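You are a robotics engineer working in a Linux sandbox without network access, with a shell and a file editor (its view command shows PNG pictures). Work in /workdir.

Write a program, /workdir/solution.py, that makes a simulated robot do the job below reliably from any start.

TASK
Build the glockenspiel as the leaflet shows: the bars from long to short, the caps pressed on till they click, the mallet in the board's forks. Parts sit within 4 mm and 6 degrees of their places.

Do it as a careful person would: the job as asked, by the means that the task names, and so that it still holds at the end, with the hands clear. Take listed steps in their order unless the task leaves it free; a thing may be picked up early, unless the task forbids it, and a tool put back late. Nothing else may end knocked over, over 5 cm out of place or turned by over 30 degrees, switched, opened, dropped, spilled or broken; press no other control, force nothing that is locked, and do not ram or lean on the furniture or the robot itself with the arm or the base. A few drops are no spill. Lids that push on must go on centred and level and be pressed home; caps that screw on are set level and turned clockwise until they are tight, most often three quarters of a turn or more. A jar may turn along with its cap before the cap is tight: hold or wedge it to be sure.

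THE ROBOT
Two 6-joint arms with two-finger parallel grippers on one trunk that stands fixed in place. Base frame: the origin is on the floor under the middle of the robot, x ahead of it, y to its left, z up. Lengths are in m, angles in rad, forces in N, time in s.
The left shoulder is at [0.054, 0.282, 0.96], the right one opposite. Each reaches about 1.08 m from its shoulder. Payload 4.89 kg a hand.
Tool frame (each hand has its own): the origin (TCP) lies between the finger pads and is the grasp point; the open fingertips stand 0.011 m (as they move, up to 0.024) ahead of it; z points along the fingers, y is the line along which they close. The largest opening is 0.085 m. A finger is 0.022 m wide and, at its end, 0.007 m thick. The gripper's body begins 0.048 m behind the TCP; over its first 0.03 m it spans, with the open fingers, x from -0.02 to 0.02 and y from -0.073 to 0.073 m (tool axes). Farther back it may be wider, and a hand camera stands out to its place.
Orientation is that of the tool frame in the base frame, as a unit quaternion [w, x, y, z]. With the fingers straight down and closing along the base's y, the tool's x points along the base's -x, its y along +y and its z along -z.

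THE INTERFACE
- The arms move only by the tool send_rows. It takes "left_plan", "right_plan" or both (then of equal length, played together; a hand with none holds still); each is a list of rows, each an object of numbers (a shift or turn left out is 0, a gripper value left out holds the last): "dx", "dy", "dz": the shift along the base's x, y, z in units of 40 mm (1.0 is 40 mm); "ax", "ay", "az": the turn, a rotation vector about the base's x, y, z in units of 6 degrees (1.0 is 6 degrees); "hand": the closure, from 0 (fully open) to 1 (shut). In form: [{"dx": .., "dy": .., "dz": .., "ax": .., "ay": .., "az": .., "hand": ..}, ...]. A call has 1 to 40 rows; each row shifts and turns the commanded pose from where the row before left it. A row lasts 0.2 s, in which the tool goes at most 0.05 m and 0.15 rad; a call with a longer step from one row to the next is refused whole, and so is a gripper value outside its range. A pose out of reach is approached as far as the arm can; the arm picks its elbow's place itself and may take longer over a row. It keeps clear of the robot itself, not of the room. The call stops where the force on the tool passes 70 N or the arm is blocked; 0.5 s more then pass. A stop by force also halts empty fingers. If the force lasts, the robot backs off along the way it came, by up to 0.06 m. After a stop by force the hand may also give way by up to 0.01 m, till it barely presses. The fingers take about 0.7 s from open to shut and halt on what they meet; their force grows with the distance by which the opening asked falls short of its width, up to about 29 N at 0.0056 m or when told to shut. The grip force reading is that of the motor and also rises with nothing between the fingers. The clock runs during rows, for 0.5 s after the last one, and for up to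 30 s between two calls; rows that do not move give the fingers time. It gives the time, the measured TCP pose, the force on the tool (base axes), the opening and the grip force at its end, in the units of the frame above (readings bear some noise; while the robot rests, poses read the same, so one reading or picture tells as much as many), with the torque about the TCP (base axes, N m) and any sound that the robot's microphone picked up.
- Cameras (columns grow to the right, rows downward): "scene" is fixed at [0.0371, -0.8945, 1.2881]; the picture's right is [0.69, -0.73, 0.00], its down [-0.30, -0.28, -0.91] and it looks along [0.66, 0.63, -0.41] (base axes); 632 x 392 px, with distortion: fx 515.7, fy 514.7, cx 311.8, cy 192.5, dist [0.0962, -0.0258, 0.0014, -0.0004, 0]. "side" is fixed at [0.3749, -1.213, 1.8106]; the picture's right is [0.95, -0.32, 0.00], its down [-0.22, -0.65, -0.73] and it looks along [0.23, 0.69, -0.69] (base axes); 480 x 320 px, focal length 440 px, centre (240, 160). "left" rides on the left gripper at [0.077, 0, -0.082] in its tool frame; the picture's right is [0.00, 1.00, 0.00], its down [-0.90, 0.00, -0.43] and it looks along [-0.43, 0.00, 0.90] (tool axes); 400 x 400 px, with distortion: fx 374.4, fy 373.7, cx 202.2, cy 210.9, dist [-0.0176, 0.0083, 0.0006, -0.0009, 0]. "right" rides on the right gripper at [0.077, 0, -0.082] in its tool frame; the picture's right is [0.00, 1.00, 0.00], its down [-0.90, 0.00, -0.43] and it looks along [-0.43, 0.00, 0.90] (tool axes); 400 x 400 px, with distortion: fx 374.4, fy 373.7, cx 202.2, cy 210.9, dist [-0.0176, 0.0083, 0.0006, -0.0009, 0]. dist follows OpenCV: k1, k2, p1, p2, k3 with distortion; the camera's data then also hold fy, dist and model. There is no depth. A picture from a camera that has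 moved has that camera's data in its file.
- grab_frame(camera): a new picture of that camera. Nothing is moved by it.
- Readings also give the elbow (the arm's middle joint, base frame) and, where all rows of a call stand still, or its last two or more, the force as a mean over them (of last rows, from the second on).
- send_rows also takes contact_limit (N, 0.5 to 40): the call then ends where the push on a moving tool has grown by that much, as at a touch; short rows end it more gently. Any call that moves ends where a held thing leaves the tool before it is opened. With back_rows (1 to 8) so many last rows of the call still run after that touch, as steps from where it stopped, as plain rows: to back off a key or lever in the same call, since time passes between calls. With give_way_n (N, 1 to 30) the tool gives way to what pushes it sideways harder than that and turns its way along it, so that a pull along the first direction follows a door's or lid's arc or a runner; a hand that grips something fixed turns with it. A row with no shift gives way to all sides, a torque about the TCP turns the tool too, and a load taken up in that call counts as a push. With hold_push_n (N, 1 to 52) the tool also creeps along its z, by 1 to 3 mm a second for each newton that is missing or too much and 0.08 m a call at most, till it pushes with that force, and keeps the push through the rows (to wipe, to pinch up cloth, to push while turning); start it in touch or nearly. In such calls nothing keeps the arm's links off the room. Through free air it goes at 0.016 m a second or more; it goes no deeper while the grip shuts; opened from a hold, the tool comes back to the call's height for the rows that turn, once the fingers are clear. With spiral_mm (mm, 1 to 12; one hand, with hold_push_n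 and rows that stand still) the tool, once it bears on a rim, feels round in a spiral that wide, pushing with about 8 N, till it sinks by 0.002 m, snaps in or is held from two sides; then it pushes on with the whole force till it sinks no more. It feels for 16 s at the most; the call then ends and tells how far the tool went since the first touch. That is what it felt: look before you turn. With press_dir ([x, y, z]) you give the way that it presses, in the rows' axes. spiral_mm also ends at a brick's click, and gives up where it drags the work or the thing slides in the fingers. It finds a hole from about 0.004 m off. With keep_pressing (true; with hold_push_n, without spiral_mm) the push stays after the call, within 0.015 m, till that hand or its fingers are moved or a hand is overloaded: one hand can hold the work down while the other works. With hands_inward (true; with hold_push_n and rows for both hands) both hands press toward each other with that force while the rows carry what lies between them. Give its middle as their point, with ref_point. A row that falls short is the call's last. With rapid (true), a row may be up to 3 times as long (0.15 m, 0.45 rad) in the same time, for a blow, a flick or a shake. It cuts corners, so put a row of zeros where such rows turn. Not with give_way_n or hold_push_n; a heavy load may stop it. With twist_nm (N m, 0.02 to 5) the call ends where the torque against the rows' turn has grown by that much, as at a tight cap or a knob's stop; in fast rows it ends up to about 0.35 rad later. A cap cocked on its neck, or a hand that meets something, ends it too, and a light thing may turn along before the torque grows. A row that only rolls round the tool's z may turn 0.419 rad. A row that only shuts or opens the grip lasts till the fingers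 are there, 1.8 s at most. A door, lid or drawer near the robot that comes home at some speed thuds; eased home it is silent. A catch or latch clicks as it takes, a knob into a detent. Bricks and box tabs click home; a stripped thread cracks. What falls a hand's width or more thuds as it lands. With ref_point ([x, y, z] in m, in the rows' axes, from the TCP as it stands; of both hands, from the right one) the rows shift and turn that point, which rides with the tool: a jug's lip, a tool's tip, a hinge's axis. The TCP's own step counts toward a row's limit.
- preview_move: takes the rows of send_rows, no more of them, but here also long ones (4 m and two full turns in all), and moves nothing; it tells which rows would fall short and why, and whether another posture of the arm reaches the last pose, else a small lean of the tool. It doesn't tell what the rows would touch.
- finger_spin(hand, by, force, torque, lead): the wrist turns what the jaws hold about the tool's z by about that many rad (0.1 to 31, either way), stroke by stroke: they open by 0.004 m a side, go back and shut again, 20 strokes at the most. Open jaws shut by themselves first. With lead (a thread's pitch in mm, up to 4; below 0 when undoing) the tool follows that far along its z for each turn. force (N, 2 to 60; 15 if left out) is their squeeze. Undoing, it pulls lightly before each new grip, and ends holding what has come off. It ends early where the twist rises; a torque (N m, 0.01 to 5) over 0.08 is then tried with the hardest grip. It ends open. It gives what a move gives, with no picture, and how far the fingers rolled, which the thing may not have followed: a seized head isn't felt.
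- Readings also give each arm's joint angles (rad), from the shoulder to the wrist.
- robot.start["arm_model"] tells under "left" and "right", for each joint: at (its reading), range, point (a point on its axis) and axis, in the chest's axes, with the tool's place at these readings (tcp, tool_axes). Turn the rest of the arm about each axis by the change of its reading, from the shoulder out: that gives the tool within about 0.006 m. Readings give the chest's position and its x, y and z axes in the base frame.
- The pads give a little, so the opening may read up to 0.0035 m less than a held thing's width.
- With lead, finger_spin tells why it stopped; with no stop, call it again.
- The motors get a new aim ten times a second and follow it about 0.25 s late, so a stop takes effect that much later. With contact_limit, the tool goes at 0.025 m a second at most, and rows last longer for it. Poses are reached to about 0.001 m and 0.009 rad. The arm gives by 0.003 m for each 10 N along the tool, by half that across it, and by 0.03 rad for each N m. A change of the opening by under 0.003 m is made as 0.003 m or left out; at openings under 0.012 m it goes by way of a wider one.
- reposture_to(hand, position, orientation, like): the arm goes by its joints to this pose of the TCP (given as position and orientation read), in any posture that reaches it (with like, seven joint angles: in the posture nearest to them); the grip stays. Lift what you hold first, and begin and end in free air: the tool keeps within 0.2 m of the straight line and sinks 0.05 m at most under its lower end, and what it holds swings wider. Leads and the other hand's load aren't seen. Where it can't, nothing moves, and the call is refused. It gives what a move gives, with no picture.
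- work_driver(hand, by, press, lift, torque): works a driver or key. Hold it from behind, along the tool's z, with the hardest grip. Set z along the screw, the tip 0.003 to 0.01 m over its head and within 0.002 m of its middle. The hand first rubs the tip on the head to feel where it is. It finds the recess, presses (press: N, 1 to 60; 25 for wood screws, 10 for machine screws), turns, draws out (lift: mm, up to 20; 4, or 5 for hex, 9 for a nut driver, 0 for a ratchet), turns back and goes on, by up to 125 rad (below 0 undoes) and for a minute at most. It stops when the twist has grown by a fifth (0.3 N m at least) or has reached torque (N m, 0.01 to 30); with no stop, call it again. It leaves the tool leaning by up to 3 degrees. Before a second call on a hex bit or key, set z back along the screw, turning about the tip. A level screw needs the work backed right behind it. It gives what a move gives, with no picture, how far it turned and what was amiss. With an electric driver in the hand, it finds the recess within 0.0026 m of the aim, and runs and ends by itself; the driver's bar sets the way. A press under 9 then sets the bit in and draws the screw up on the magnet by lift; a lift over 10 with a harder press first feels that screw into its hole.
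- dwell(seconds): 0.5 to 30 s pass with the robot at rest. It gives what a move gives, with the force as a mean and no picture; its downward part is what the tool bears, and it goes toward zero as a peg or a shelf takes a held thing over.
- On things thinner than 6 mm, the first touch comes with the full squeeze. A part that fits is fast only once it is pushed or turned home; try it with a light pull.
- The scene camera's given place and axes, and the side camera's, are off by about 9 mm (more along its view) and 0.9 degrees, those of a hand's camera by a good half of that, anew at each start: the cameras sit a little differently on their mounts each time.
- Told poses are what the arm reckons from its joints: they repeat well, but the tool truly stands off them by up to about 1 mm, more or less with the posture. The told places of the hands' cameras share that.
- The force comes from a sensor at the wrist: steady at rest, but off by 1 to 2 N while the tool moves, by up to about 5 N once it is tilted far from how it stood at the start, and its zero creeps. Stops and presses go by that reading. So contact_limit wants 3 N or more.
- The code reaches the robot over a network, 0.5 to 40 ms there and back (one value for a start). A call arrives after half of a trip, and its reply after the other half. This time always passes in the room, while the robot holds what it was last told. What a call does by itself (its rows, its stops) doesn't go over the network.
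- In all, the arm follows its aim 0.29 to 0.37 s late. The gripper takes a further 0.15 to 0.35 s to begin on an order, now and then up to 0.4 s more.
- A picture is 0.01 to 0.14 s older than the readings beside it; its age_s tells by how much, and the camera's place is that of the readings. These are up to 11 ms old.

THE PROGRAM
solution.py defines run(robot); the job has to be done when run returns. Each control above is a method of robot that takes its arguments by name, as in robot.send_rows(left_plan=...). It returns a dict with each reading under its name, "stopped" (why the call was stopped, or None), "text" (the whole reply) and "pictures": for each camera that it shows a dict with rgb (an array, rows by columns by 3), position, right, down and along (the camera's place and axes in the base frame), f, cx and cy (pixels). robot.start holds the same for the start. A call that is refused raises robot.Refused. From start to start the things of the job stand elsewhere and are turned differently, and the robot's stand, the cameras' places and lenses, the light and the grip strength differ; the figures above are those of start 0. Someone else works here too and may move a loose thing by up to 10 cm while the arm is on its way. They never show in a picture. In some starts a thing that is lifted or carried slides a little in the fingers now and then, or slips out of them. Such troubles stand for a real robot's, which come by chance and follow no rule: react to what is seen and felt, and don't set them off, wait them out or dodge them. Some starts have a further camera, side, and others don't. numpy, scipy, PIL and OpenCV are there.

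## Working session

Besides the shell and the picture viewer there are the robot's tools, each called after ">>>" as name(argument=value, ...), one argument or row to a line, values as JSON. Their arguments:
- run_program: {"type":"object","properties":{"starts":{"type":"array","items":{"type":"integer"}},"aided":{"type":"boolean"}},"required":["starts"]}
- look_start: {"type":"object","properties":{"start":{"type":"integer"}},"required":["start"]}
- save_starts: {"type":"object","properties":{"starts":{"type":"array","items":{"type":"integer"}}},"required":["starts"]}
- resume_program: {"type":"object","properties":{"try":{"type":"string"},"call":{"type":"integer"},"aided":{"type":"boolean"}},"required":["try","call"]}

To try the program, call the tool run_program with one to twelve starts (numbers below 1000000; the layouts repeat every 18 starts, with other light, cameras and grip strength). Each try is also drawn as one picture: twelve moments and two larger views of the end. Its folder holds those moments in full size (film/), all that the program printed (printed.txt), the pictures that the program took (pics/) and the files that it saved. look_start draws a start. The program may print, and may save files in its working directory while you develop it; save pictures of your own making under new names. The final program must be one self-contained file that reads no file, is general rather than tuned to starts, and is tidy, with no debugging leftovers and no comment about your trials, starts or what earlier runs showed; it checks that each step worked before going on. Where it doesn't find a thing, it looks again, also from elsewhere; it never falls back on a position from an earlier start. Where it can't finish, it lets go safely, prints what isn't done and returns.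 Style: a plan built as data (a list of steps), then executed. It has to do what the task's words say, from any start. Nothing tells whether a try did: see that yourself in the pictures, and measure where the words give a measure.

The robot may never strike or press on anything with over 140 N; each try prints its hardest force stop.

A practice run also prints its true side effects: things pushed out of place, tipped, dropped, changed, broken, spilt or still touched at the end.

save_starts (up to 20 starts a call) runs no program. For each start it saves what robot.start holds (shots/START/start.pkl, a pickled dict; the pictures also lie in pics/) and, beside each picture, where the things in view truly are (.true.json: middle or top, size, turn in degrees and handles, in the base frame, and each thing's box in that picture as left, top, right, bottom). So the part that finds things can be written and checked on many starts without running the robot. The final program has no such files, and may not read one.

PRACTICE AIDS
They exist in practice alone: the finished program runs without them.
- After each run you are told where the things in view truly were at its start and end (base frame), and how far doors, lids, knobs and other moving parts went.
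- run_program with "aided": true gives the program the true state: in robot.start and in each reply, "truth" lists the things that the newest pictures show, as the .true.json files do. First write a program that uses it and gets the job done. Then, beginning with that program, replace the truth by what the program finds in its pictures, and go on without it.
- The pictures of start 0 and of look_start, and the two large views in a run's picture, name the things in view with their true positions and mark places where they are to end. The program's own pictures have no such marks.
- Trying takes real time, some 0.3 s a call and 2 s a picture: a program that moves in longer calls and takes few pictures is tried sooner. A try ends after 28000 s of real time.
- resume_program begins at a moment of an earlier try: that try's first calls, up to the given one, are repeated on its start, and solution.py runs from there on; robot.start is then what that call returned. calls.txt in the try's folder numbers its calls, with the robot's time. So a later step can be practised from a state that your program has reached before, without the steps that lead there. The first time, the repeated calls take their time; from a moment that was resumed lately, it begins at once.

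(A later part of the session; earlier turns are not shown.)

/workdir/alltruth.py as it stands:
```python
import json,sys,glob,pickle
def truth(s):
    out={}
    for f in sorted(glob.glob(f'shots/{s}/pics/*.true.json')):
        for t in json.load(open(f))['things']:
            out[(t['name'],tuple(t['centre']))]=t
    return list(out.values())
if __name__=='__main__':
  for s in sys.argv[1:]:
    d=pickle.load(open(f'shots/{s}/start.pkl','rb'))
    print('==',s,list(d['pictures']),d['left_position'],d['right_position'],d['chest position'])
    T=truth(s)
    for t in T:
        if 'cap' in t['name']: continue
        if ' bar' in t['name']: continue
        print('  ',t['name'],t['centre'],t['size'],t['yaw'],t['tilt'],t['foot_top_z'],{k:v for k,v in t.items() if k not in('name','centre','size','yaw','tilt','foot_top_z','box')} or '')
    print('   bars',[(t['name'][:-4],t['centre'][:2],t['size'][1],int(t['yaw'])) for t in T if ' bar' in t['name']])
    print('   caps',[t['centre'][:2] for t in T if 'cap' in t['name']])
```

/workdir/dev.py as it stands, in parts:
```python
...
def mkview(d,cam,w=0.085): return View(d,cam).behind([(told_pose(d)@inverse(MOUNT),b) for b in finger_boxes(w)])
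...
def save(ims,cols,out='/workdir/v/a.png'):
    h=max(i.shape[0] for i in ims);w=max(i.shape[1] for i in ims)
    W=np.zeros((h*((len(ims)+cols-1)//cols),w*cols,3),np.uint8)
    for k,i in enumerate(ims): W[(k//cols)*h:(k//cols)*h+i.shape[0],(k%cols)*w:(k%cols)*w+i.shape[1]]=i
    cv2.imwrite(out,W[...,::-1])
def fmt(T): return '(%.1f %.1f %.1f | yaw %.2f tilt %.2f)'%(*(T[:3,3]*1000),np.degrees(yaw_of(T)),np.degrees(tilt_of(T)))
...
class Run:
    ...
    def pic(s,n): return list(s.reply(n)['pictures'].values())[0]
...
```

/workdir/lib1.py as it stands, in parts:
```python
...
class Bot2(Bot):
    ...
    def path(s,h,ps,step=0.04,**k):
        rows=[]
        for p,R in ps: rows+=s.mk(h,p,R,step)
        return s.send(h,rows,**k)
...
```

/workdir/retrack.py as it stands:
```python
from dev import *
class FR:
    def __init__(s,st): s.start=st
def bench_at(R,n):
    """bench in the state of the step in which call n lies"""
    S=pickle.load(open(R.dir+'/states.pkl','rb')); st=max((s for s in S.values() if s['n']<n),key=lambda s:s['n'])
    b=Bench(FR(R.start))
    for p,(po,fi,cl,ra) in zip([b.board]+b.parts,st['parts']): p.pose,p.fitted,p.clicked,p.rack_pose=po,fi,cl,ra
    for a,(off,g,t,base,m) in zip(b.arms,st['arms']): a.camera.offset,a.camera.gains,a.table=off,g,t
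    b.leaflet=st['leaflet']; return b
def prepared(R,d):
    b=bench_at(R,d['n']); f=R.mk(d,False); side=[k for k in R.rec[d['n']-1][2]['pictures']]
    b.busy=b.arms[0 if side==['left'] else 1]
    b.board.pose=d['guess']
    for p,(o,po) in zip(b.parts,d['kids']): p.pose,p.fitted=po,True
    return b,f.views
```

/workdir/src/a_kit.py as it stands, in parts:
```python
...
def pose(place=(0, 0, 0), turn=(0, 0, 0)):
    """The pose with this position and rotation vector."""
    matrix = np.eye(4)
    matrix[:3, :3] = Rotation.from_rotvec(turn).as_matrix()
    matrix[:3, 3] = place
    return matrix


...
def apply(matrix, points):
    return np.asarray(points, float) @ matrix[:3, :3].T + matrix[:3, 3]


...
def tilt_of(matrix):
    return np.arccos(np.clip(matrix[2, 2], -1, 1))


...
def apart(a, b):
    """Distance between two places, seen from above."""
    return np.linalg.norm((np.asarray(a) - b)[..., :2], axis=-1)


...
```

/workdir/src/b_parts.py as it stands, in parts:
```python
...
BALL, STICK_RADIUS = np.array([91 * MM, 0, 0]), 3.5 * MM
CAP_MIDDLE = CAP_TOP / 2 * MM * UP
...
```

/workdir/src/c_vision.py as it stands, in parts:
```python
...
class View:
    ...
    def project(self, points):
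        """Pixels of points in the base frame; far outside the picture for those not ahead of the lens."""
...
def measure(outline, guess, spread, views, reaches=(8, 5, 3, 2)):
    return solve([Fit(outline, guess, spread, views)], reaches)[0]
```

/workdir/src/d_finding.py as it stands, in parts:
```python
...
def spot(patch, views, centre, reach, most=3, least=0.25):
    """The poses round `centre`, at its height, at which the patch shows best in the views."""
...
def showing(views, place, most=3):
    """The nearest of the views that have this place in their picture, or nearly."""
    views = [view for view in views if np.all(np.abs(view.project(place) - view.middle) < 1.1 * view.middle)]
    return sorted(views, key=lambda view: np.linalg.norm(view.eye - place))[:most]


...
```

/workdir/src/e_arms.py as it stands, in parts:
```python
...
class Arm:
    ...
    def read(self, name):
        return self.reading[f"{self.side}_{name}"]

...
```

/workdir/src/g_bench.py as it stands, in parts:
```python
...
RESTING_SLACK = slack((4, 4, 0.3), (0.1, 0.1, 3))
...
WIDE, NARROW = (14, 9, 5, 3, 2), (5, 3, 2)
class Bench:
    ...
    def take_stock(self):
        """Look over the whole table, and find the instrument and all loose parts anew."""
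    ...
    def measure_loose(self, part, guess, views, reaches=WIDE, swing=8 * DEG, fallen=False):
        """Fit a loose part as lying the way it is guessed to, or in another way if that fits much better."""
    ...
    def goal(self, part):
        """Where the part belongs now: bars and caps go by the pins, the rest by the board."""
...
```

```bash
cd /workdir; cat dev.py tplan.py ov.py; ls runs; du -sh runs
```

```text
import glob,pickle,json,os,sys
import numpy as np,cv2
exec(compile(''.join(open(f).read() for f in sorted(glob.glob('/workdir/src/*.py'))),'joined','exec'))
MOUNT=np.eye(4); MOUNT[:3,:3]=Rotation.from_matrix(np.array([[0,1,0],[-0.903,0,-0.43],[-0.43,0,0.903]]).T).as_matrix(); MOUNT[:3,3]=[0.077,0,-0.082]
def mkview(d,cam,w=0.085): return View(d,cam).behind([(told_pose(d)@inverse(MOUNT),b) for b in finger_boxes(w)])
def draw(view,items,sc=3,mask=False,reach=2,crop=None):
    im=cv2.resize(np.ascontiguousarray(view.picture['rgb']),None,fx=sc,fy=sc,interpolation=cv2.INTER_CUBIC)
    f=lambda p:tuple(int(round(x)) for x in np.clip((p+0.5)*sc-0.5,-5000,5000))
    fr=view.free
    if mask:
        cs,_=cv2.findContours(cv2.resize((fr<0.5).astype(np.uint8),None,fx=sc,fy=sc,interpolation=cv2.INTER_NEAREST),cv2.RETR_LIST,cv2.CHAIN_APPROX_SIMPLE); cv2.drawContours(im,cs,-1,(0,255,255),1)
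    for ol,fp in items:
        eye=apply(inverse(fp),view.eye)
        for s in ol:
            for P,T,N,c in s.edges(eye):
                for a,b in zip(view.project(apply(fp,P-T*0.0005)),view.project(apply(fp,P+T*0.0005))): cv2.line(im,f(a),f(b),(0,255,0),1)
        if reach:
            for p in sight(view,ol,fp,reach).pixels: cv2.circle(im,f(p),1,(255,0,255),-1)
    if crop is not None:
        x0,y0,x1,y1=[int(c*sc) for c in crop]; im=im[y0:y1,x0:x1]
    return im
def save(ims,cols,out='/workdir/v/a.png'):
    h=max(i.shape[0] for i in ims);w=max(i.shape[1] for i in ims)
    W=np.zeros((h*((len(ims)+cols-1)//cols),w*cols,3),np.uint8)
    for k,i in enumerate(ims): W[(k//cols)*h:(k//cols)*h+i.shape[0],(k%cols)*w:(k%cols)*w+i.shape[1]]=i
    cv2.imwrite(out,W[...,::-1])
def fmt(T): return '(%.1f %.1f %.1f | yaw %.2f tilt %.2f)'%(*(T[:3,3]*1000),np.degrees(yaw_of(T)),np.degrees(tilt_of(T)))
def fd(d): return '(%.2f %.2f %.2f | %.2f %.2f %.2f)'%(*(d[:3]*1000),*np.degrees(d[3:]))

def deser(o): return [globals()[n](**{k:(deser(v) if k=='outline' else v) for k,v in d.items()}) for n,d in o]
class Run:
    def __init__(s,name):
        s.dir=sorted(glob.glob('/workdir/runs/%s*'%name))[0]; s.start,s.rec=pickle.load(open(s.dir+'/rec.pkl','rb'))
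        s.fits=pickle.load(open(s.dir+'/fits.pkl','rb')) if os.path.exists(s.dir+'/fits.pkl') else []
        ps=sorted([f for f in glob.glob(s.dir+'/pics/*.png') if not os.path.basename(f).startswith('000_')],key=lambda f:int(os.path.basename(f).split('_')[0]))
        gs=[i+1 for i,c in enumerate(s.rec) if c[2]['pictures']]; s.png=dict(zip(gs,ps[-len(gs):]))
    def reply(s,n):
        r=dict(s.rec[n-1][2]); r['pictures']={c:dict(p,rgb=cv2.imread(s.png[n])[...,::-1].copy()) for c,p in r['pictures'].items()}; return r
    def pic(s,n): return list(s.reply(n)['pictures'].values())[0]
    def fit(s,n,who=None,k=-1):
        d=[f for f in s.fits if f['n']==n and (who is None or f['who']==who)][k]; return s.mk(d)
    def mk(s,d,ol=True):
        vs=[]
        for c,off,g,fr in d['views']:
            v=View(s.pic(c),Camera(off,g)); v.free=np.unpackbits(fr)[:v.free.size].reshape(v.free.shape).astype(np.float32); vs.append(v)
        f=Fit(deser(d['outline']) if ol else None,d['guess'],d['slack'],vs,None,d['pose'],d['count'],d['count'],d['count']/max(d['sup'],1e-3))
        f.kids=[(deser(o),p) for o,p in d.get('kids',[])]; return f
class Fake:
    Refused=KeyError
    def __init__(s,run): s.run=run; s.n=0; s.start=run.start
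    def __getattr__(s,name):
        def call(**k):
            s.n+=1
            if s.n>len(s.run.rec) or s.run.rec[s.n-1][0]!=name: raise StopIteration('replay diverged at %d'%s.n)
            return s.run.reply(s.n)
        return call
@dataclass
class Disc:
    centre: tuple
    radius: float
    cue: str = "dark"
    def edges(self, eye): yield arc(np.array(self.centre), self.radius, self.cue)
from dev import *
from alltruth import truth
class FR:
    def __init__(s,n): s.start=pickle.load(open(f'/workdir/shots/{n}/start.pkl','rb'))
def bench_of(n):
    b=Bench(FR(n)); T=truth(n); caps=iter(b.caps)
    for t in T:
        nm=t['name'].replace('felted ','').replace('glockenspiel ',''); yaw=np.radians(t['yaw'])
        if nm=='board': b.board.pose=level((*t['centre'][:2],0.72),yaw)
        elif nm=='pin cap':
            c=next(caps,None)
            if c: c.pose=level((*t['centre'][:2],0.72))
        else:
            p=[p for p in b.parts if p.name==nm]
            if not p: continue
            p=p[0]; p.pose=level((*t['centre'][:2],0.72+p.rests[0]),yaw+(np.pi/2 if p.kind=='bar' else 0)); p.rack_pose=p.pose
    return b
def desc(g,goal):
    if g is None: return 'NONE'
    T=inverse(g.held); s1=g.arm.posture(raised(turned(g.part.pose,g.pick_turn)@T,.03)); s2=g.arm.posture(raised(turned(goal,g.seat_turn)@T,.03))
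    return '%s L%.0f C%.0f x%.0f s%.0f/%.0f r%.0f/%.0f'%(g.arm.side[0],np.degrees(np.arcsin(-T[2,0])),np.degrees(np.arcsin(T[2,1])),T[0,3]*1000,s1[0]*1000,s2[0]*1000,np.degrees(s1[1]),np.degrees(s2[1]))+(' away' if g.part.kind=='mallet' and T[0,0]<0 else '')
if __name__=='__main__':
  kinds=sys.argv[1].split(',')
  for n in map(int,sys.argv[2:] or range(18)):
    b=bench_of(n); out=[]
    for p in b.parts:
        goal=b.goal(p)
        if p.kind in kinds and p.pose is not None: out.append(p.name.split()[0]+' '+desc(plan_grasp(p,goal,b.arms,b.room(without=p)),goal))
        p.pose,p.fitted=goal,True
    print(n,' | '.join(out))
# overlay: python3 ov.py RUN scale cols n:who[:k[:view[:x0,y0,x1,y1]]] ...
from dev import *
R=Run(sys.argv[1]); sc=float(sys.argv[2]); ims=[]
for a in sys.argv[4:]:
    p=a.split(':'); n=int(p[0]); crop=[int(c) for c in p[4].split(',')] if len(p)>4 else None
    if len(p)==1 or not p[1]:
        ims.append(draw(View(R.pic(n),Camera()),[],sc,crop=crop)); continue
    f=R.fit(n,p[1],int(p[2]) if len(p)>2 and p[2] else -1)
    ims.append(draw(f.views[int(p[3]) if len(p)>3 and p[3] else -1],[(f.outline,f.pose)]+f.kids,sc,mask=True,crop=crop))
save(ims,int(sys.argv[3]))
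002_start1
003_start0
004_start0
006_start0
007_start0
008_start0
009_start18
009_start35
010_start18
011_start18
012_start18
013_start18
014_start18
015_start18
016_start1
016_start2
016_start3
016_start4
017_start4
018_start12
018_start14
018_start17
018_start3
018_start5
018_start9
019_start17
020_start27
020_start30
020_start53
020_start6
020_start7
020_start8
1.3G	runs
```

```bash
cd /workdir; time python3 tplan.py rail,bar,cap,mallet > /tmp/tp.txt; grep -c NONE /tmp/tp.txt; grep NONE /tmp/tp.txt | cut -c1-600; wc -l /tmp/tp.txt
```

```text
0
18 /tmp/tp.txt
real	0m44.038s
user	0m43.195s
sys	0m0.212s
```

```bash
cd /workdir; grep -n "STEP\|TROUBLE" runs/020_start6/log.txt | sed -n 12,60p; grep -n "track" runs/020_start6/log.txt | head -40 | cut -c1-150
```

```text
333:STEP fit the teal bar after #173
373:STEP fit the blue bar after #200
403:STEP fit the purple bar after #221
431:STEP fit the pink bar after #240
461:STEP fit the cap 1 after #261
473:TROUBLE #270 the right arm didn't get through (stopped in row 4 (right hand): the held thing left the tool; the commanded pose is now the measured one)
537:TROUBLE #318 the cap 1 doesn't sit right
610:STEP press cap 1 home after #370
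615:STEP fit the cap 2 after #374
643:STEP press cap 2 home after #394
649:STEP fit the cap 3 after #399
685:STEP press cap 3 home after #423
686:STEP fit the cap 4 after #423
718:STEP press cap 4 home after #445
724:STEP fit the cap 5 after #450
757:STEP press cap 5 home after #473
763:STEP fit the cap 6 after #478
790:STEP press cap 6 home after #497
795:STEP fit the cap 7 after #501
830:STEP press cap 7 home after #525
835:STEP fit the cap 8 after #529
976:TROUBLE #622 no hand gets at the cap 8
1221:TROUBLE #779 the cap 8 doesn't stay where it was seen
1360:TROUBLE #879 the cap 8 is nowhere to be seen
1640:TROUBLE #1064 the cap 8 doesn't stay where it was seen
1641:STEP clear the hands after #1064
48:  track 1 [50, 48, 37, 35] (788.6 60.9 719.0|y-92.3 t0.1) d (-0.27 0.74 -0.36|-0.03 0.10 -0.33) sup 0.91
176:  track 1 [68] (788.7 61.3 719.2|y-92.3 t0.0) d (-0.43 0.14 -0.22|0.02 -0.00 0.01) sup 1.00
183:  track 1 [68, 73] (788.8 61.4 719.3|y-92.3 t0.0) d (-0.05 0.05 -0.11|0.03 0.01 -0.01) sup 1.00
191:  track 1 [68, 79] (788.8 61.4 719.3|y-92.3 t0.0) d (0.02 0.03 -0.13|0.03 0.00 0.03) sup 1.00
197:  track 2 [84] (788.7 61.7 719.3|y-92.4 t0.0) d (-0.29 -0.09 -0.09|-0.01 0.01 -0.09) sup 0.98
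213:  track 2 [94] (788.3 60.3 719.5|y-92.0 t0.1) d (1.34 -0.41 0.13|-0.05 0.03 0.37) sup 0.97
218:  track 2 [94, 97] (788.4 60.3 719.5|y-92.1 t0.0) d (-0.01 0.11 0.09|-0.00 0.02 -0.07) sup 0.97
224:  track 3 [102] (789.3 60.0 719.8|y-91.8 t0.0) d (0.30 0.96 0.38|-0.02 -0.00 0.28) sup 0.94
240:  track 3 [112] (788.1 60.6 719.3|y-92.3 t0.0) d (-0.56 -1.25 -0.09|0.02 -0.04 -0.54) sup 0.99
249:  track 3 [112, 119] (787.9 60.5 719.5|y-92.3 t0.0) d (0.06 -0.14 0.08|0.02 -0.03 0.01) sup 0.98
255:  track 4 [124] (788.1 60.4 719.5|y-92.4 t0.0) d (0.12 0.15 0.10|0.04 -0.00 -0.06) sup 0.93
270:  track 4 [133] (788.2 60.9 719.4|y-92.4 t0.1) d (-0.52 0.10 0.04|0.04 -0.03 0.01) sup 0.95
274:  track 4 [133, 135] (788.4 61.0 719.1|y-92.4 t0.1) d (-0.09 0.21 -0.28|0.06 -0.08 -0.03) sup 0.95
280:  track 5 [140] (788.1 60.8 719.5|y-92.4 t0.1) d (0.24 -0.31 0.11|0.05 -0.02 0.01) sup 0.94
295:  track 5 [149] (787.8 60.9 719.5|y-92.5 t0.1) d (-0.15 -0.31 0.13|0.04 -0.03 -0.08) sup 0.92
300:  track 5 [149, 152] (787.8 61.0 719.6|y-92.5 t0.1) d (-0.08 -0.03 0.20|0.02 -0.07 -0.07) sup 0.86
306:  track 6 [157] (788.1 61.1 719.6|y-92.5 t0.0) d (-0.12 0.30 0.19|0.04 -0.01 0.07) sup 0.90
321:  track 6 [166] (788.0 61.5 719.6|y-92.5 t0.0) d (-0.40 -0.15 0.25|0.01 -0.03 -0.02) sup 0.87
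325:  track 6 [166, 168] (788.2 61.2 719.3|y-92.5 t0.1) d (0.30 0.23 -0.12|0.06 -0.01 0.02) sup 0.89
331:  track 7 [173] (787.8 61.2 719.6|y-92.5 t0.0) d (0.07 -0.37 0.24|0.03 -0.01 -0.01) sup 0.88
346:  track 7 [182] (787.9 61.5 719.5|y-92.5 t0.0) d (-0.30 0.04 0.15|0.01 -0.04 -0.01) sup 0.92
352:  track 7 [182, 186] (788.0 60.9 719.3|y-92.4 t0.0) d (0.55 0.15 -0.10|0.03 0.00 0.06) sup 0.92
359:  track 7 [182, 191] (788.0 61.2 719.2|y-92.5 t0.0) d (-0.27 0.04 -0.17|0.03 -0.03 -0.02) sup 0.93
365:  track 7 [182, 195] (787.8 60.8 719.5|y-92.5 t0.0) d (0.36 -0.21 0.12|0.00 -0.04 -0.00) sup 0.89
371:  track 8 [200] (788.1 61.4 719.5|y-92.5 t0.0) d (-0.53 0.25 0.07|0.05 -0.00 -0.02) sup 0.92
386:  track 8 [209] (787.9 61.3 719.4|y-92.4 t0.0) d (0.11 -0.14 0.04|0.01 0.01 0.05) sup 0.95
395:  track 8 [209, 216] (787.9 61.2 719.5|y-92.5 t0.0) d (0.03 0.00 0.15|0.01 -0.03 -0.06) sup 0.89
401:  track 9 [221] (788.0 61.3 719.4|y-92.4 t0.1) d (-0.06 0.08 0.02|0.06 0.03 0.10) sup 0.91
416:  track 9 [230] (788.4 61.4 719.6|y-92.4 t0.0) d (-0.15 0.32 0.21|0.01 -0.02 -0.05) sup 0.95
423:  track 9 [230, 235] (788.5 61.2 719.2|y-92.5 t0.0) d (0.23 0.19 -0.15|0.04 -0.02 -0.04) sup 0.91
429:  track 10 [240] (788.6 60.9 719.5|y-92.4 t0.0) d (0.32 0.11 0.16|0.04 0.01 0.05) sup 0.94
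444:  track 10 [249] (788.1 61.4 719.6|y-92.4 t0.0) d (-0.52 -0.54 0.20|0.01 0.00 -0.00) sup 0.96
453:  track 10 [249, 256] (788.2 61.1 719.3|y-92.4 t0.0) d (0.27 0.06 -0.13|0.01 -0.01 0.04) sup 0.93
459:  track 11 [261] (788.3 61.2 719.5|y-92.4 t0.0) d (-0.05 0.17 0.09|0.04 0.01 -0.06) sup 0.94
488:  track 11 [288, 286, 273, 275] (788.6 60.8 718.8|y-92.3 t0.1) d (0.32 0.25 -0.59|0.07 0.11 0.17) sup 0.90
521:  track 11 [305] (789.1 59.7 719.3|y-92.1 t0.1) d (1.10 0.54 -0.06|0.04 -0.04 0.13) sup 0.95
525:  track 11 [305, 307] (788.8 60.0 718.8|y-92.2 t0.1) d (-0.26 -0.26 -0.54|-0.04 -0.06 -0.07) sup 0.89
530:  track 12 [312] (789.1 59.8 719.0|y-92.5 t0.1) d (0.17 0.28 -0.42|-0.00 -0.13 -0.30) sup 0.73
535:  track 12 [312, 314, 316, 318] (788.8 60.2 719.2|y-92.1 t0.2) d (-0.38 -0.33 -0.18|0.04 -0.16 0.41) sup 0.86
552:  track 11 [336, 334, 323, 321] (788.7 61.0 718.7|y-92.3 t0.0) d (-0.79 -0.07 -0.64|0.01 0.04 -0.20) sup 0.87
```

```bash
cd /workdir; cat alltruth.py; cat > tstock.py <<'E'
# replay take_stock on recorded views: python3 tstock.py RUN[:k] ...
from retrack import *
from alltruth import truth
import time
def stock_views(R,b,k):
    ds=[d for d in R.fits if d['who']=='track' and len(d['views'])==4 and not any(0 for _ in ())]
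    # a take_stock is a track with >=3 views directly after a long series of pictures
    out=[]
    L=open(R.dir+'/log.txt').read().split('\n')
    import re
    for d in R.fits:
        if d['who']!='track': continue
        n=d['n']; m=n; calls=[]
        while m>0:
            name,kw,r=R.rec[m-1]
            if name=='grab_frame': calls.append(m)
            elif any(f['n']==m for f in R.fits): break
            if name=='grab_frame' and m!=n and any(f['n']==m for f in R.fits): calls.pop(); break
            m-=1
        if len(calls)>=9: out.append((n,sorted(calls)))
    return out
def views_of(R,b,calls):
    vs=[]
    for c in calls:
        side=list(R.rec[c-1][2]['pictures'])[0]
        if side=='scene': continue
        vs.append(mkview(R.pic(c),b.arms[side=='right'].camera))
    return vs
if __name__=='__main__':
  for a in sys.argv[1:]:
    name,k=(a.split(':')+['0'])[:2]; R=Run(name); S=stock_views(R,None,0); n,calls=S[int(k)]
    b=bench_at(R,n); b.busy=b.arms[0]
    if int(k)==0: calls=calls[-12:]
    vs=views_of(R,b,calls)
    for p in b.parts:
        if p.fitted and p.pose is None: p.pose=b.goal(p)
    b.tour=lambda arm,looks,c,vs=vs,b=b: vs if arm is b.arms[0] else []
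    t=time.process_time(); b.take_stock(); t=time.process_time()-t
    T=[x for x in truth(int(R.dir.split('start')[-1])%18) if x['name']=='pin cap']
    out=[]
    for c in b.caps:
        if c.fitted: continue
        if c.pose is None: out.append('None'); continue
        e=min(apart(apply(c.pose,CAP_MIDDLE),np.array(x['centre'])) for x in T)*1000
        out.append('%.1f'%e+('' if tilt_of(c.pose)<.1 and e<4 and abs(c.pose[2,3]-.72)<.004 else fmt(c.pose)))
    print(a,len(S),n,len(vs),'%.1fs'%t,'missing',[p.name for p in b.parts if p.pose is None and p.kind!='cap'],' '.join(out))
E
python3 tstock.py 016_start1 016_start2 016_start3 016_start4 018_start12 018_start14 018_start17 018_start5 018_start9 020_start27 020_start30 020_start53 020_start6 020_start8 020_start6:1 020_start6:2 2>&1 | cut -c1-400
```

```text
import json,sys,glob,pickle
def truth(s):
    out={}
    for f in sorted(glob.glob(f'shots/{s}/pics/*.true.json')):
        for t in json.load(open(f))['things']:
            out[(t['name'],tuple(t['centre']))]=t
    return list(out.values())
if __name__=='__main__':
  for s in sys.argv[1:]:
    d=pickle.load(open(f'shots/{s}/start.pkl','rb'))
    print('==',s,list(d['pictures']),d['left_position'],d['right_position'],d['chest position'])
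    T=truth(s)
    for t in T:
        if 'cap' in t['name']: continue
        if ' bar' in t['name']: continue
        print('  ',t['name'],t['centre'],t['size'],t['yaw'],t['tilt'],t['foot_top_z'],{k:v for k,v in t.items() if k not in('name','centre','size','yaw','tilt','foot_top_z','box')} or '')
    print('   bars',[(t['name'][:-4],t['centre'][:2],t['size'][1],int(t['yaw'])) for t in T if ' bar' in t['name']])
    print('   caps',[t['centre'][:2] for t in T if 'cap' in t['name']])
Still running in the background as job /tmp/bash_jobs.1000/0fe1d304e907 (pid 5579).
```

```bash
tail -n 18 /tmp/bash_jobs.1000/0fe1d304e907/stdout
```

```text
    print('   bars',[(t['name'][:-4],t['centre'][:2],t['size'][1],int(t['yaw'])) for t in T if ' bar' in t['name']])
    print('   caps',[t['centre'][:2] for t in T if 'cap' in t['name']])
016_start1 5 58 12 42.5s missing [] 161.1(616.8 -325.0 718.6 | yaw 0.02 tilt 0.00) 2.5 2.4 122.2(659.2 -309.4 718.6 | yaw 0.01 tilt 0.00) 1.6 127.5(1045.9 -275.8 718.6 | yaw -0.00 tilt 0.00) 1.9 157.2(640.6 -133.1 718.6 | yaw 0.01 tilt 0.00)
016_start2 6 57 12 42.5s missing [] 1.2 1.0 116.3(704.8 -285.8 718.3 | yaw 0.01 tilt 0.00) 0.8 286.2(1041.3 -88.5 718.3 | yaw -0.00 tilt 0.00) 113.2(782.2 -570.3 718.3 | yaw -0.01 tilt 0.00) 1.8 134.5(954.5 -269.9 718.3 | yaw 0.01 tilt 0.00)
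016_start3 4 58 12 41.9s missing [] 0.3 0.2 112.4(934.1 -394.6 718.7 | yaw -0.00 tilt 0.00) 84.8(807.1 -446.6 718.7 | yaw 0.00 tilt 0.00) 0.6 41.3(818.9 -323.4 718.7 | yaw 0.01 tilt 0.00) 0.2 215.7(1003.2 -241.1 718.6 | yaw -0.00 tilt 0.00)
016_start4 4 57 12 39.4s missing [] 151.0(960.5 -507.2 718.1 | yaw -0.00 tilt 0.00) 212.4(1043.6 -445.7 718.1 | yaw -0.00 tilt 0.00) 2.0 1.7 131.0(739.9 -521.1 718.1 | yaw -0.00 tilt 0.00) 1.3 150.6(949.4 -333.7 718.1 | yaw 0.00 tilt 0.00) 0.9
018_start12 4 57 12 42.4s missing [] 1.0 118.3(569.0 -361.8 717.9 | yaw 0.03 tilt 0.00) 41.4(609.6 -447.5 717.9 | yaw 0.03 tilt 0.00) 93.2(961.3 -321.5 717.9 | yaw 0.00 tilt 0.00) 215.9(610.9 -222.6 717.9 | yaw 0.03 tilt 0.00) 0.3 1.0 1.3
018_start14 2 57 12 42.7s missing [] 2.1 125.9(858.8 -401.4 719.1 | yaw 0.03 tilt 0.00) 77.8(723.8 -312.1 719.1 | yaw 0.00 tilt 0.00) 72.2(766.6 -352.8 719.1 | yaw 0.00 tilt 0.00) 2.4 2.2 2.9 126.9(901.8 -378.0 719.1 | yaw 0.00 tilt 0.00)
018_start17 4 58 12 42.7s missing [] 36.9(688.7 154.5 718.6 | yaw 0.01 tilt 0.00) 66.9(910.5 104.5 718.6 | yaw -0.01 tilt 0.00) 1.5 1.0 226.0(1043.2 365.6 718.6 | yaw 0.00 tilt 0.00) 1.4 1.5 207.2(1075.8 322.0 718.6 | yaw -0.00 tilt 0.00)
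018_start5 3 57 12 41.7s missing [] 1.4 1.9 60.5(782.9 -544.4 718.1 | yaw -0.00 tilt 0.00) 132.3(594.6 -454.4 718.1 | yaw 0.02 tilt 0.00) 91.2(949.1 -210.3 718.1 | yaw -0.00 tilt 0.00) 116.7(681.1 -349.3 718.1 | yaw -0.01 tilt 0.00) 1.4 0.7
018_start9 4 57 12 40.9s missing [] 276.2(630.0 -216.8 719.0 | yaw 0.02 tilt 0.00) 78.1(721.7 -394.1 719.1 | yaw 0.01 tilt 0.00) 1.0 1.6 1.7 85.1(912.0 -494.0 719.1 | yaw -0.00 tilt 0.00) 1.6 96.5(653.2 -434.8 719.1 | yaw 0.00 tilt 0.00)
020_start27 1 57 12 40.1s missing [] 0.9 276.8(628.6 -216.9 720.4 | yaw 0.02 tilt 0.00) 79.3(720.0 -394.1 720.4 | yaw 0.02 tilt 0.00) 1.7 1.6 1.6 86.7(909.2 -494.5 720.4 | yaw 0.00 tilt 0.00) 97.8(651.5 -435.3 720.4 | yaw 0.01 tilt 0.00)
020_start30 1 57 12 40.5s missing ['pink bar', 'mallet'] 41.7(609.4 -448.6 718.8 | yaw 0.03 tilt 0.00) 2.0 91.5(960.5 -323.0 718.8 | yaw 0.00 tilt 0.00) 215.3(610.5 -223.8 718.8 | yaw 0.03 tilt 0.00) 117.3(569.0 -363.1 718.8 | yaw 0.03 tilt 0.00) 1.3 2.2 1.3
020_start53 3 58 12 40.2s missing [] 0.4 207.2(1077.1 321.0 718.2 | yaw 0.00 tilt 0.00) 0.2 0.5 67.2(911.4 103.7 718.2 | yaw 0.01 tilt 0.00) 0.4 225.3(1044.2 364.3 718.2 | yaw 0.00 tilt 0.00) 36.5(689.8 153.8 718.2 | yaw -0.00 tilt 0.00)
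020_start6 6 58 12 40.8s missing ['mallet'] 3.3 83.3(770.3 -285.8 719.4 | yaw 0.01 tilt 0.00) 67.8(892.8 -124.0 719.4 | yaw 0.01 tilt 0.00) 4.3(999.1 -287.8 719.4 | yaw -0.01 tilt 0.00) 116.0(844.7 -249.8 719.4 | yaw 0.01 tilt 0.00) 2.9 3.6 None
020_start8 3 58 12 36.8s missing [] 0.5 44.8(729.3 -211.7 718.6 | yaw 0.00 tilt 0.00) 147.6(907.4 -317.7 718.6 | yaw 0.00 tilt 0.00) 241.8(1096.6 -268.3 718.6 | yaw 0.00 tilt 0.00) 153.5(987.7 -70.8 718.6 | yaw 0.00 tilt 0.00) 0.4 0.7 0.3
020_start6:1 6 296 12 5.2s missing ['mallet'] 3.5 83.4(770.5 -285.7 719.4 | yaw 0.01 tilt 0.00) 3.6 4.1(999.3 -287.9 719.4 | yaw -0.00 tilt 0.00) 116.0(844.6 -249.7 719.4 | yaw 0.00 tilt 0.00) 102.5(944.2 -74.9 719.4 | yaw -0.00 tilt 0.00) 3.5 None
020_start6:2 6 344 12 5.6s missing [] 83.5(770.5 -285.6 719.4 | yaw -0.00 tilt 0.00) 3.1 116.0(844.8 -249.9 719.4 | yaw 0.02 tilt 0.00) 4.3(998.8 -288.1 719.4 | yaw 0.00 tilt 0.00) 3.0 180.4(638.6 -57.7 719.4 | yaw 0.00 tilt 0.00) 350.2(858.8 161.5 761.9 | yaw -98.19 tilt 90.00) 3.6
```

```bash
cd /workdir; grep -n "fit candidates\(  \| pink\| mallet\)" runs/020_start30/log.txt | head -12 | cut -c1-160; grep -n "search\|STEP fit the \(pink\|mallet\)" runs/020_start30/log.txt | head | cut -c1-160; python3 - <<'E'
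from alltruth import truth
for n in (12,6):
  for t in truth(n):
    if t['name'] in('pink bar','mallet','glockenspiel board','pin cap') or 'pink' in t['name']: print(n,t['name'],t['centre'],t['yaw'])
E
grep -n "fit candidates cap" runs/020_start6/log.txt | head -14 | cut -c1-160
```

```text
128:  fit candidates pink bar [57, 55] (681.1 275.6 719.0|y11.4 t0.0) d (-0.40 0.00 0.14|-0.00 -0.04 -0.06) sup 0.66 n13
129:  fit candidates mallet [34, 47] (408.5 -115.9 729.8|y0.1 t0.0) d (-0.51 0.12 -0.00|0.00 0.00 0.11) sup 0.51 n20
130:  fit candidates mallet [34, 47] (408.4 -116.0 729.6|y0.1 t0.0) d (-0.15 -0.01 -0.19|0.00 0.00 -0.00) sup 0.51 n20
440:  fit candidates pink bar [263] (501.8 -359.5 720.0|y94.1 t0.3) d (-0.28 6.71 1.55|-0.16 -0.21 1.99) sup 0.58 n7
444:  fit candidates pink bar [268] (692.0 227.7 730.8|y11.2 t0.0) d (0.35 -1.41 0.01|0.00 0.00 3.15) sup 0.58 n95
445:  fit candidates pink bar [268] (691.9 227.7 731.7|y11.2 t0.4) d (-0.14 0.06 0.87|0.31 0.29 0.08) sup 0.57 n94
446:  fit candidates pink bar [268] (664.6 222.3 730.8|y11.2 t0.0) d (1.75 -2.45 0.02|0.00 0.00 3.20) sup 1.00 n166
447:  fit candidates pink bar [268] (692.9 227.3 718.8|y11.6 t0.0) d (1.20 -1.95 0.02|0.00 0.00 3.59) sup 0.51 n75
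448:  fit candidates pink bar [268] (693.1 227.6 722.7|y11.3 t0.7) d (0.22 0.29 3.89|0.69 0.03 -0.29) sup 0.50 n72
449:  fit candidates pink bar [268] (665.9 222.1 718.9|y11.3 t0.0) d (1.91 0.27 0.03|0.00 -0.00 -0.75) sup 0.80 n116
450:  fit candidates pink bar [268] (665.0 222.3 728.2|y11.2 t0.9) d (-0.86 0.37 9.37|0.70 -0.58 -0.02) sup 1.00 n145
451:  fit candidates pink bar [268] (686.8 227.3 749.8|y11.0 t0.0) d (-4.82 -1.05 -0.03|-0.00 -0.00 2.99) sup 0.57 n93
436:STEP fit the pink bar after #258
724:STEP fit the mallet after #455
12 glockenspiel board [0.809, -0.048, 0.735] 95.0
12 pink bar [0.665, 0.225, 0.734] -79.0
12 mallet [0.589, 0.005, 0.741] -91.0
12 pin cap [0.918, -0.404, 0.726] 25.0
12 pin cap [0.767, -0.402, 0.726] -8.0
12 pin cap [0.651, -0.447, 0.726] 152.0
12 pin cap [0.774, -0.364, 0.726] -13.0
6 glockenspiel board [0.79, 0.06, 0.735] -92.0
6 pink bar [0.648, 0.34, 0.734] -89.0
6 mallet [0.6, 0.061, 0.741] -92.0
6 pin cap [1.002, -0.291, 0.726] 132.0
6 pin cap [0.698, -0.327, 0.726] 36.0
6 pin cap [0.645, -0.238, 0.726] 114.0
6 pin cap [0.935, -0.177, 0.726] -14.0
148:  fit candidates cap 1 [58, 56] (642.4 -237.0 719.4|y0.0 t0.0) d (0.80 -0.96 0.01|-0.00 0.00 0.01) sup 0.83 n43
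149:  fit candidates cap 1 [56, 58] (695.4 -325.1 719.4|y0.0 t0.0) d (-0.21 0.99 0.02|-0.00 0.00 0.02) sup 1.00 n60
150:  fit candidates cap 1 [52, 54, 58] (770.3 -285.7 719.4|y0.0 t0.0) d (2.74 -1.65 0.00|-0.00 -0.00 0.01) sup 1.00 n60
151:  fit candidates cap 1 [48, 35, 58] (638.3 -57.6 719.4|y-0.0 t0.0) d (-0.29 -1.52 -0.00|-0.00 -0.00 -0.00) sup 0.74 n64
152:  fit candidates cap 1 [52, 54, 58] (844.8 -249.9 719.4|y0.0 t0.0) d (2.27 -1.83 0.04|0.00 0.00 0.01) sup 0.95 n87
153:  fit candidates cap 1 [52, 54, 50] (932.1 -174.8 719.4|y-0.0 t0.0) d (2.51 -1.70 0.00|0.00 -0.00 -0.00) sup 1.00 n30
154:  fit candidates cap 1 [52, 50, 48] (892.9 -124.0 719.4|y0.0 t0.0) d (2.29 -1.94 0.02|0.00 0.00 0.01) sup 1.00 n60
155:  fit candidates cap 1 [54, 52, 56] (999.1 -287.8 719.4|y-0.0 t0.0) d (3.54 -0.71 0.03|0.00 0.00 -0.01) sup 0.99 n89
156:  fit candidates cap 1 [45, 43] (679.6 365.1 719.4|y-0.0 t0.0) d (-1.01 -1.81 -0.01|0.00 -0.00 -0.00) sup 0.54 n27
157:  fit candidates cap 1 [58, 48] (586.1 -143.2 719.4|y0.0 t0.0) d (-1.44 -0.11 -0.01|-0.00 0.00 0.01) sup 0.54 n26
158:  fit candidates cap 1 [45, 35, 43] (616.5 305.6 719.4|y-0.0 t0.0) d (1.93 -1.26 0.00|0.00 0.00 -0.00) sup 0.51 n11
159:  fit candidates cap 1 [41, 39, 43] (855.0 446.9 719.4|y-0.0 t0.0) d (-2.55 1.96 -0.00|-0.00 -0.00 -0.00) sup 0.57 n42
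160:  fit candidates cap 1 [56, 58] (726.1 -352.1 719.4|y0.0 t0.0) d (3.52 -2.01 -0.01|0.00 0.00 0.01) sup 0.73 n34
161:  fit candidates cap 1 [39, 45, 35] (679.9 306.8 719.4|y-0.0 t0.0) d (-0.68 -3.11 -0.00|0.00 -0.00 -0.01) sup 0.63 n16
```

```bash
cd /workdir; python3 - <<'E'
from tstock import *
R=Run('020_start30'); n,calls=stock_views(R,None,0)[0]; calls=calls[-12:]; print(calls)
b=bench_at(R,n); vs=views_of(R,b,calls)
ims=[]
for v in vs:
    im=(np.clip(v.rgb,0,1)*255).astype(np.uint8).copy()
    for P in ((0.665,0.225,0.734),(0.589,0.005,0.741)):
        p=v.project(np.array(P)); cv2.circle(im,(int(p[0]),int(p[1])),6,(0,255,255),1)
    ims.append(im)
save(ims,4)
E
```

```text
[34, 36, 38, 40, 42, 44, 47, 49, 51, 53, 55, 57]
```

View /workdir/v/a.png

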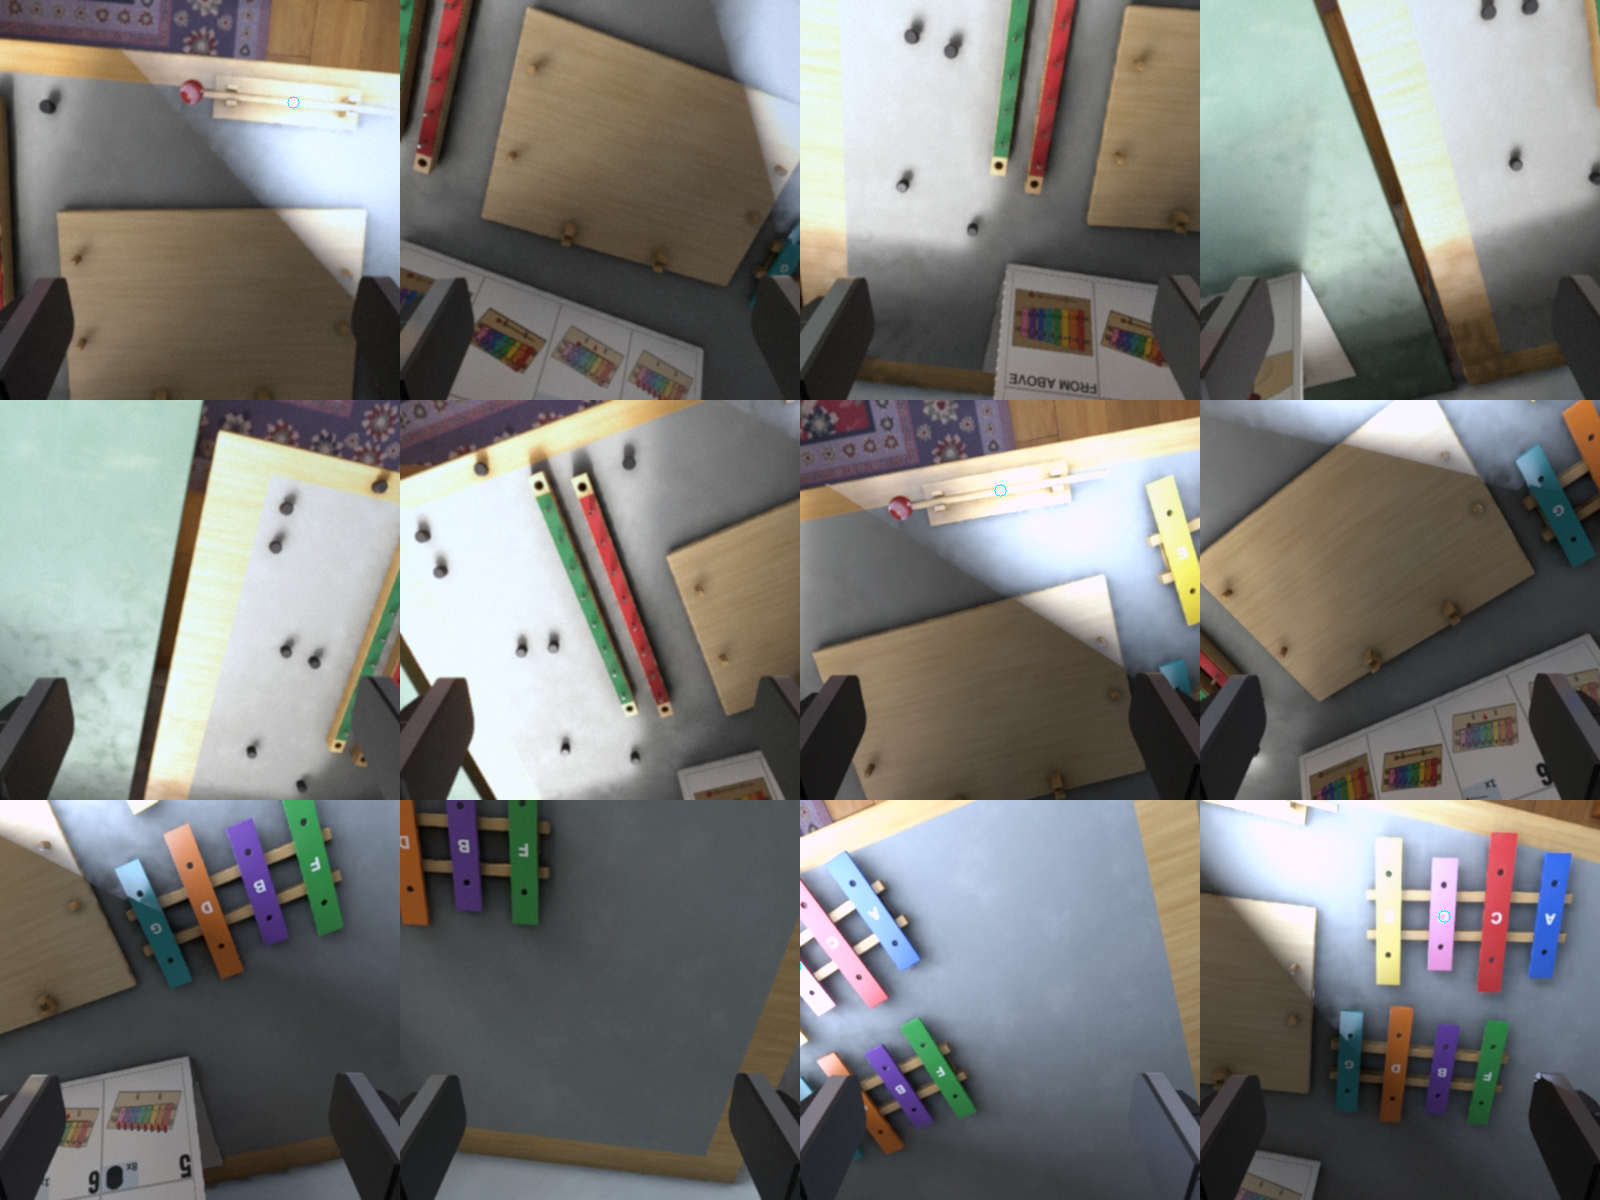

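```bash
cd /workdir; cat > /tmp/t.py <<'E'
import sys; sys.path.insert(0,'/workdir')
from tstock import *
for name,parts in (('020_start30',('pink bar','mallet')),('020_start6',('mallet',))):
    R=Run(name); n,calls=stock_views(R,None,0)[0]; calls=calls[-12:]
    b=bench_at(R,n); vs=views_of(R,b,calls); b.busy=b.arms[0]
    for part in b.parts:
        if part.name not in parts: continue
        for rest in part.rests[:1]:
            for guess in spot(part.patch,vs,np.r_[b.board.pose[:2,3],b.table+rest],0.72,6,least=0.1):
                near=showing(vs,guess[:3,3])
                if not near: continue
                if part.kind=='mallet':
                    f0=measure(part.outline,guess@pose(-BALL),RESTING_SLACK,near,WIDE)
                    f=b.measure_loose(part,guess@pose(-BALL),near,swing=np.pi); print('ball',f0.support)
                else: f=b.measure_loose(part,guess,near)
                print(name,part.name,fmt(guess),fmt(f.pose),'%.2f %d'%(f.support,f.count),[v.picture['call'] for v in near])
    if name=='020_start30':
        v=vs[-1]; p=v.project(np.array((0.69,0.229,0.737))).astype(int); print([x[p[1],p[0]] for x in v.hsv],v.picture['rgb'][p[1],p[0]],v.camera.gains)
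E
python3 /tmp/t.py
```

```text
020_start30 pink bar (539.3 -205.7 730.8 | yaw 92.00 tilt 0.00) (543.7 -203.1 730.8 | yaw 100.79 tilt 0.00) 0.23 25 [34]
020_start30 pink bar (521.3 -352.7 730.8 | yaw 80.00 tilt 0.00) (522.3 -351.9 730.8 | yaw 80.95 tilt 0.00) 0.22 34 [44, 42]
020_start30 pink bar (515.3 -388.7 730.8 | yaw 80.00 tilt 0.00) (516.7 -378.0 730.8 | yaw 82.13 tilt 0.00) 0.22 27 [44, 42]
020_start30 pink bar (539.3 -169.7 730.8 | yaw 92.00 tilt 0.00) (543.8 -169.0 730.8 | yaw 99.98 tilt 0.00) 0.26 40 [34, 47]
020_start30 pink bar (536.3 -121.7 730.8 | yaw 92.00 tilt 0.00) (535.9 -122.6 730.8 | yaw 90.57 tilt 0.00) 0.22 42 [34, 47]
020_start30 pink bar (539.3 -235.7 730.8 | yaw 92.00 tilt 0.00) (544.9 -235.1 730.8 | yaw 81.58 tilt 0.00) 0.24 39 [44, 34]
ball 0.31641483386384195
020_start30 mallet (587.3 262.3 740.3 | yaw 0.00 tilt 0.00) (496.1 262.6 740.3 | yaw 0.30 tilt 0.00) 0.32 11 [57, 55]
ball 0.4197692880481766
020_start30 mallet (503.3 -115.7 740.3 | yaw 0.00 tilt 0.00) (411.7 -114.6 740.3 | yaw 1.01 tilt 0.00) 0.42 16 [34, 47]
ball 0.37092108562125536
020_start30 mallet (638.3 -271.7 740.3 | yaw 0.00 tilt 0.00) (545.3 -272.3 740.3 | yaw -0.57 tilt 0.00) 0.37 13 [44, 34]
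ball 0.37799485886512196
020_start30 mallet (866.3 -265.7 740.3 | yaw 0.00 tilt 0.00) (776.5 -265.9 740.3 | yaw -0.18 tilt 0.00) 0.38 40 [38, 36, 44]
ball 0.21396982323074135
020_start30 mallet (788.3 -268.7 740.3 | yaw 0.00 tilt 0.00) (697.6 -268.2 740.3 | yaw 0.44 tilt 0.00) 0.21 23 [38, 36, 44]
ball 0.8022048792137415
020_start30 mallet (587.3 -88.7 740.3 | yaw 0.00 tilt 0.00) (569.8 -178.1 740.3 | yaw 78.71 tilt 0.00) 0.26 56 [34, 47, 44]
[np.float32(295.26187), np.float32(0.2841842), np.float32(0.9761956)] [242 184 244] [1.0082304 0.9701493 1.0229886]
ball 0.6879646169748029
020_start6 mallet (595.8 -29.3 740.9 | yaw 0.00 tilt 0.00) (598.0 61.4 740.9 | yaw -92.06 tilt 0.00) 0.69 72 [48, 35, 58]
ball 0.7908882798225871
020_start6 mallet (487.8 -74.3 740.9 | yaw 0.00 tilt 0.00) (394.9 -74.8 740.9 | yaw -0.40 tilt 0.00) 0.79 14 [48, 35]
ball 0.25993904114502847
020_start6 mallet (610.8 -158.3 740.9 | yaw 0.00 tilt 0.00) (518.0 -158.1 740.9 | yaw 0.21 tilt 0.00) 0.26 18 [58, 48]
ball 0.3698610560653925
020_start6 mallet (715.8 396.7 740.9 | yaw 0.00 tilt 0.00) (622.9 397.1 740.9 | yaw 0.40 tilt 0.00) 0.37 34 [39, 45, 43]
ball 0.37372222637343117
020_start6 mallet (577.8 393.7 740.9 | yaw 0.00 tilt 0.00) (485.2 394.4 740.9 | yaw 0.62 tilt 0.00) 0.37 26 [45, 43]
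ball 0.3197262930522161
020_start6 mallet (838.8 -155.3 740.9 | yaw 0.00 tilt 0.00) (749.9 -156.0 740.9 | yaw -0.56 tilt 0.00) 0.32 34 [52, 50, 58]
```

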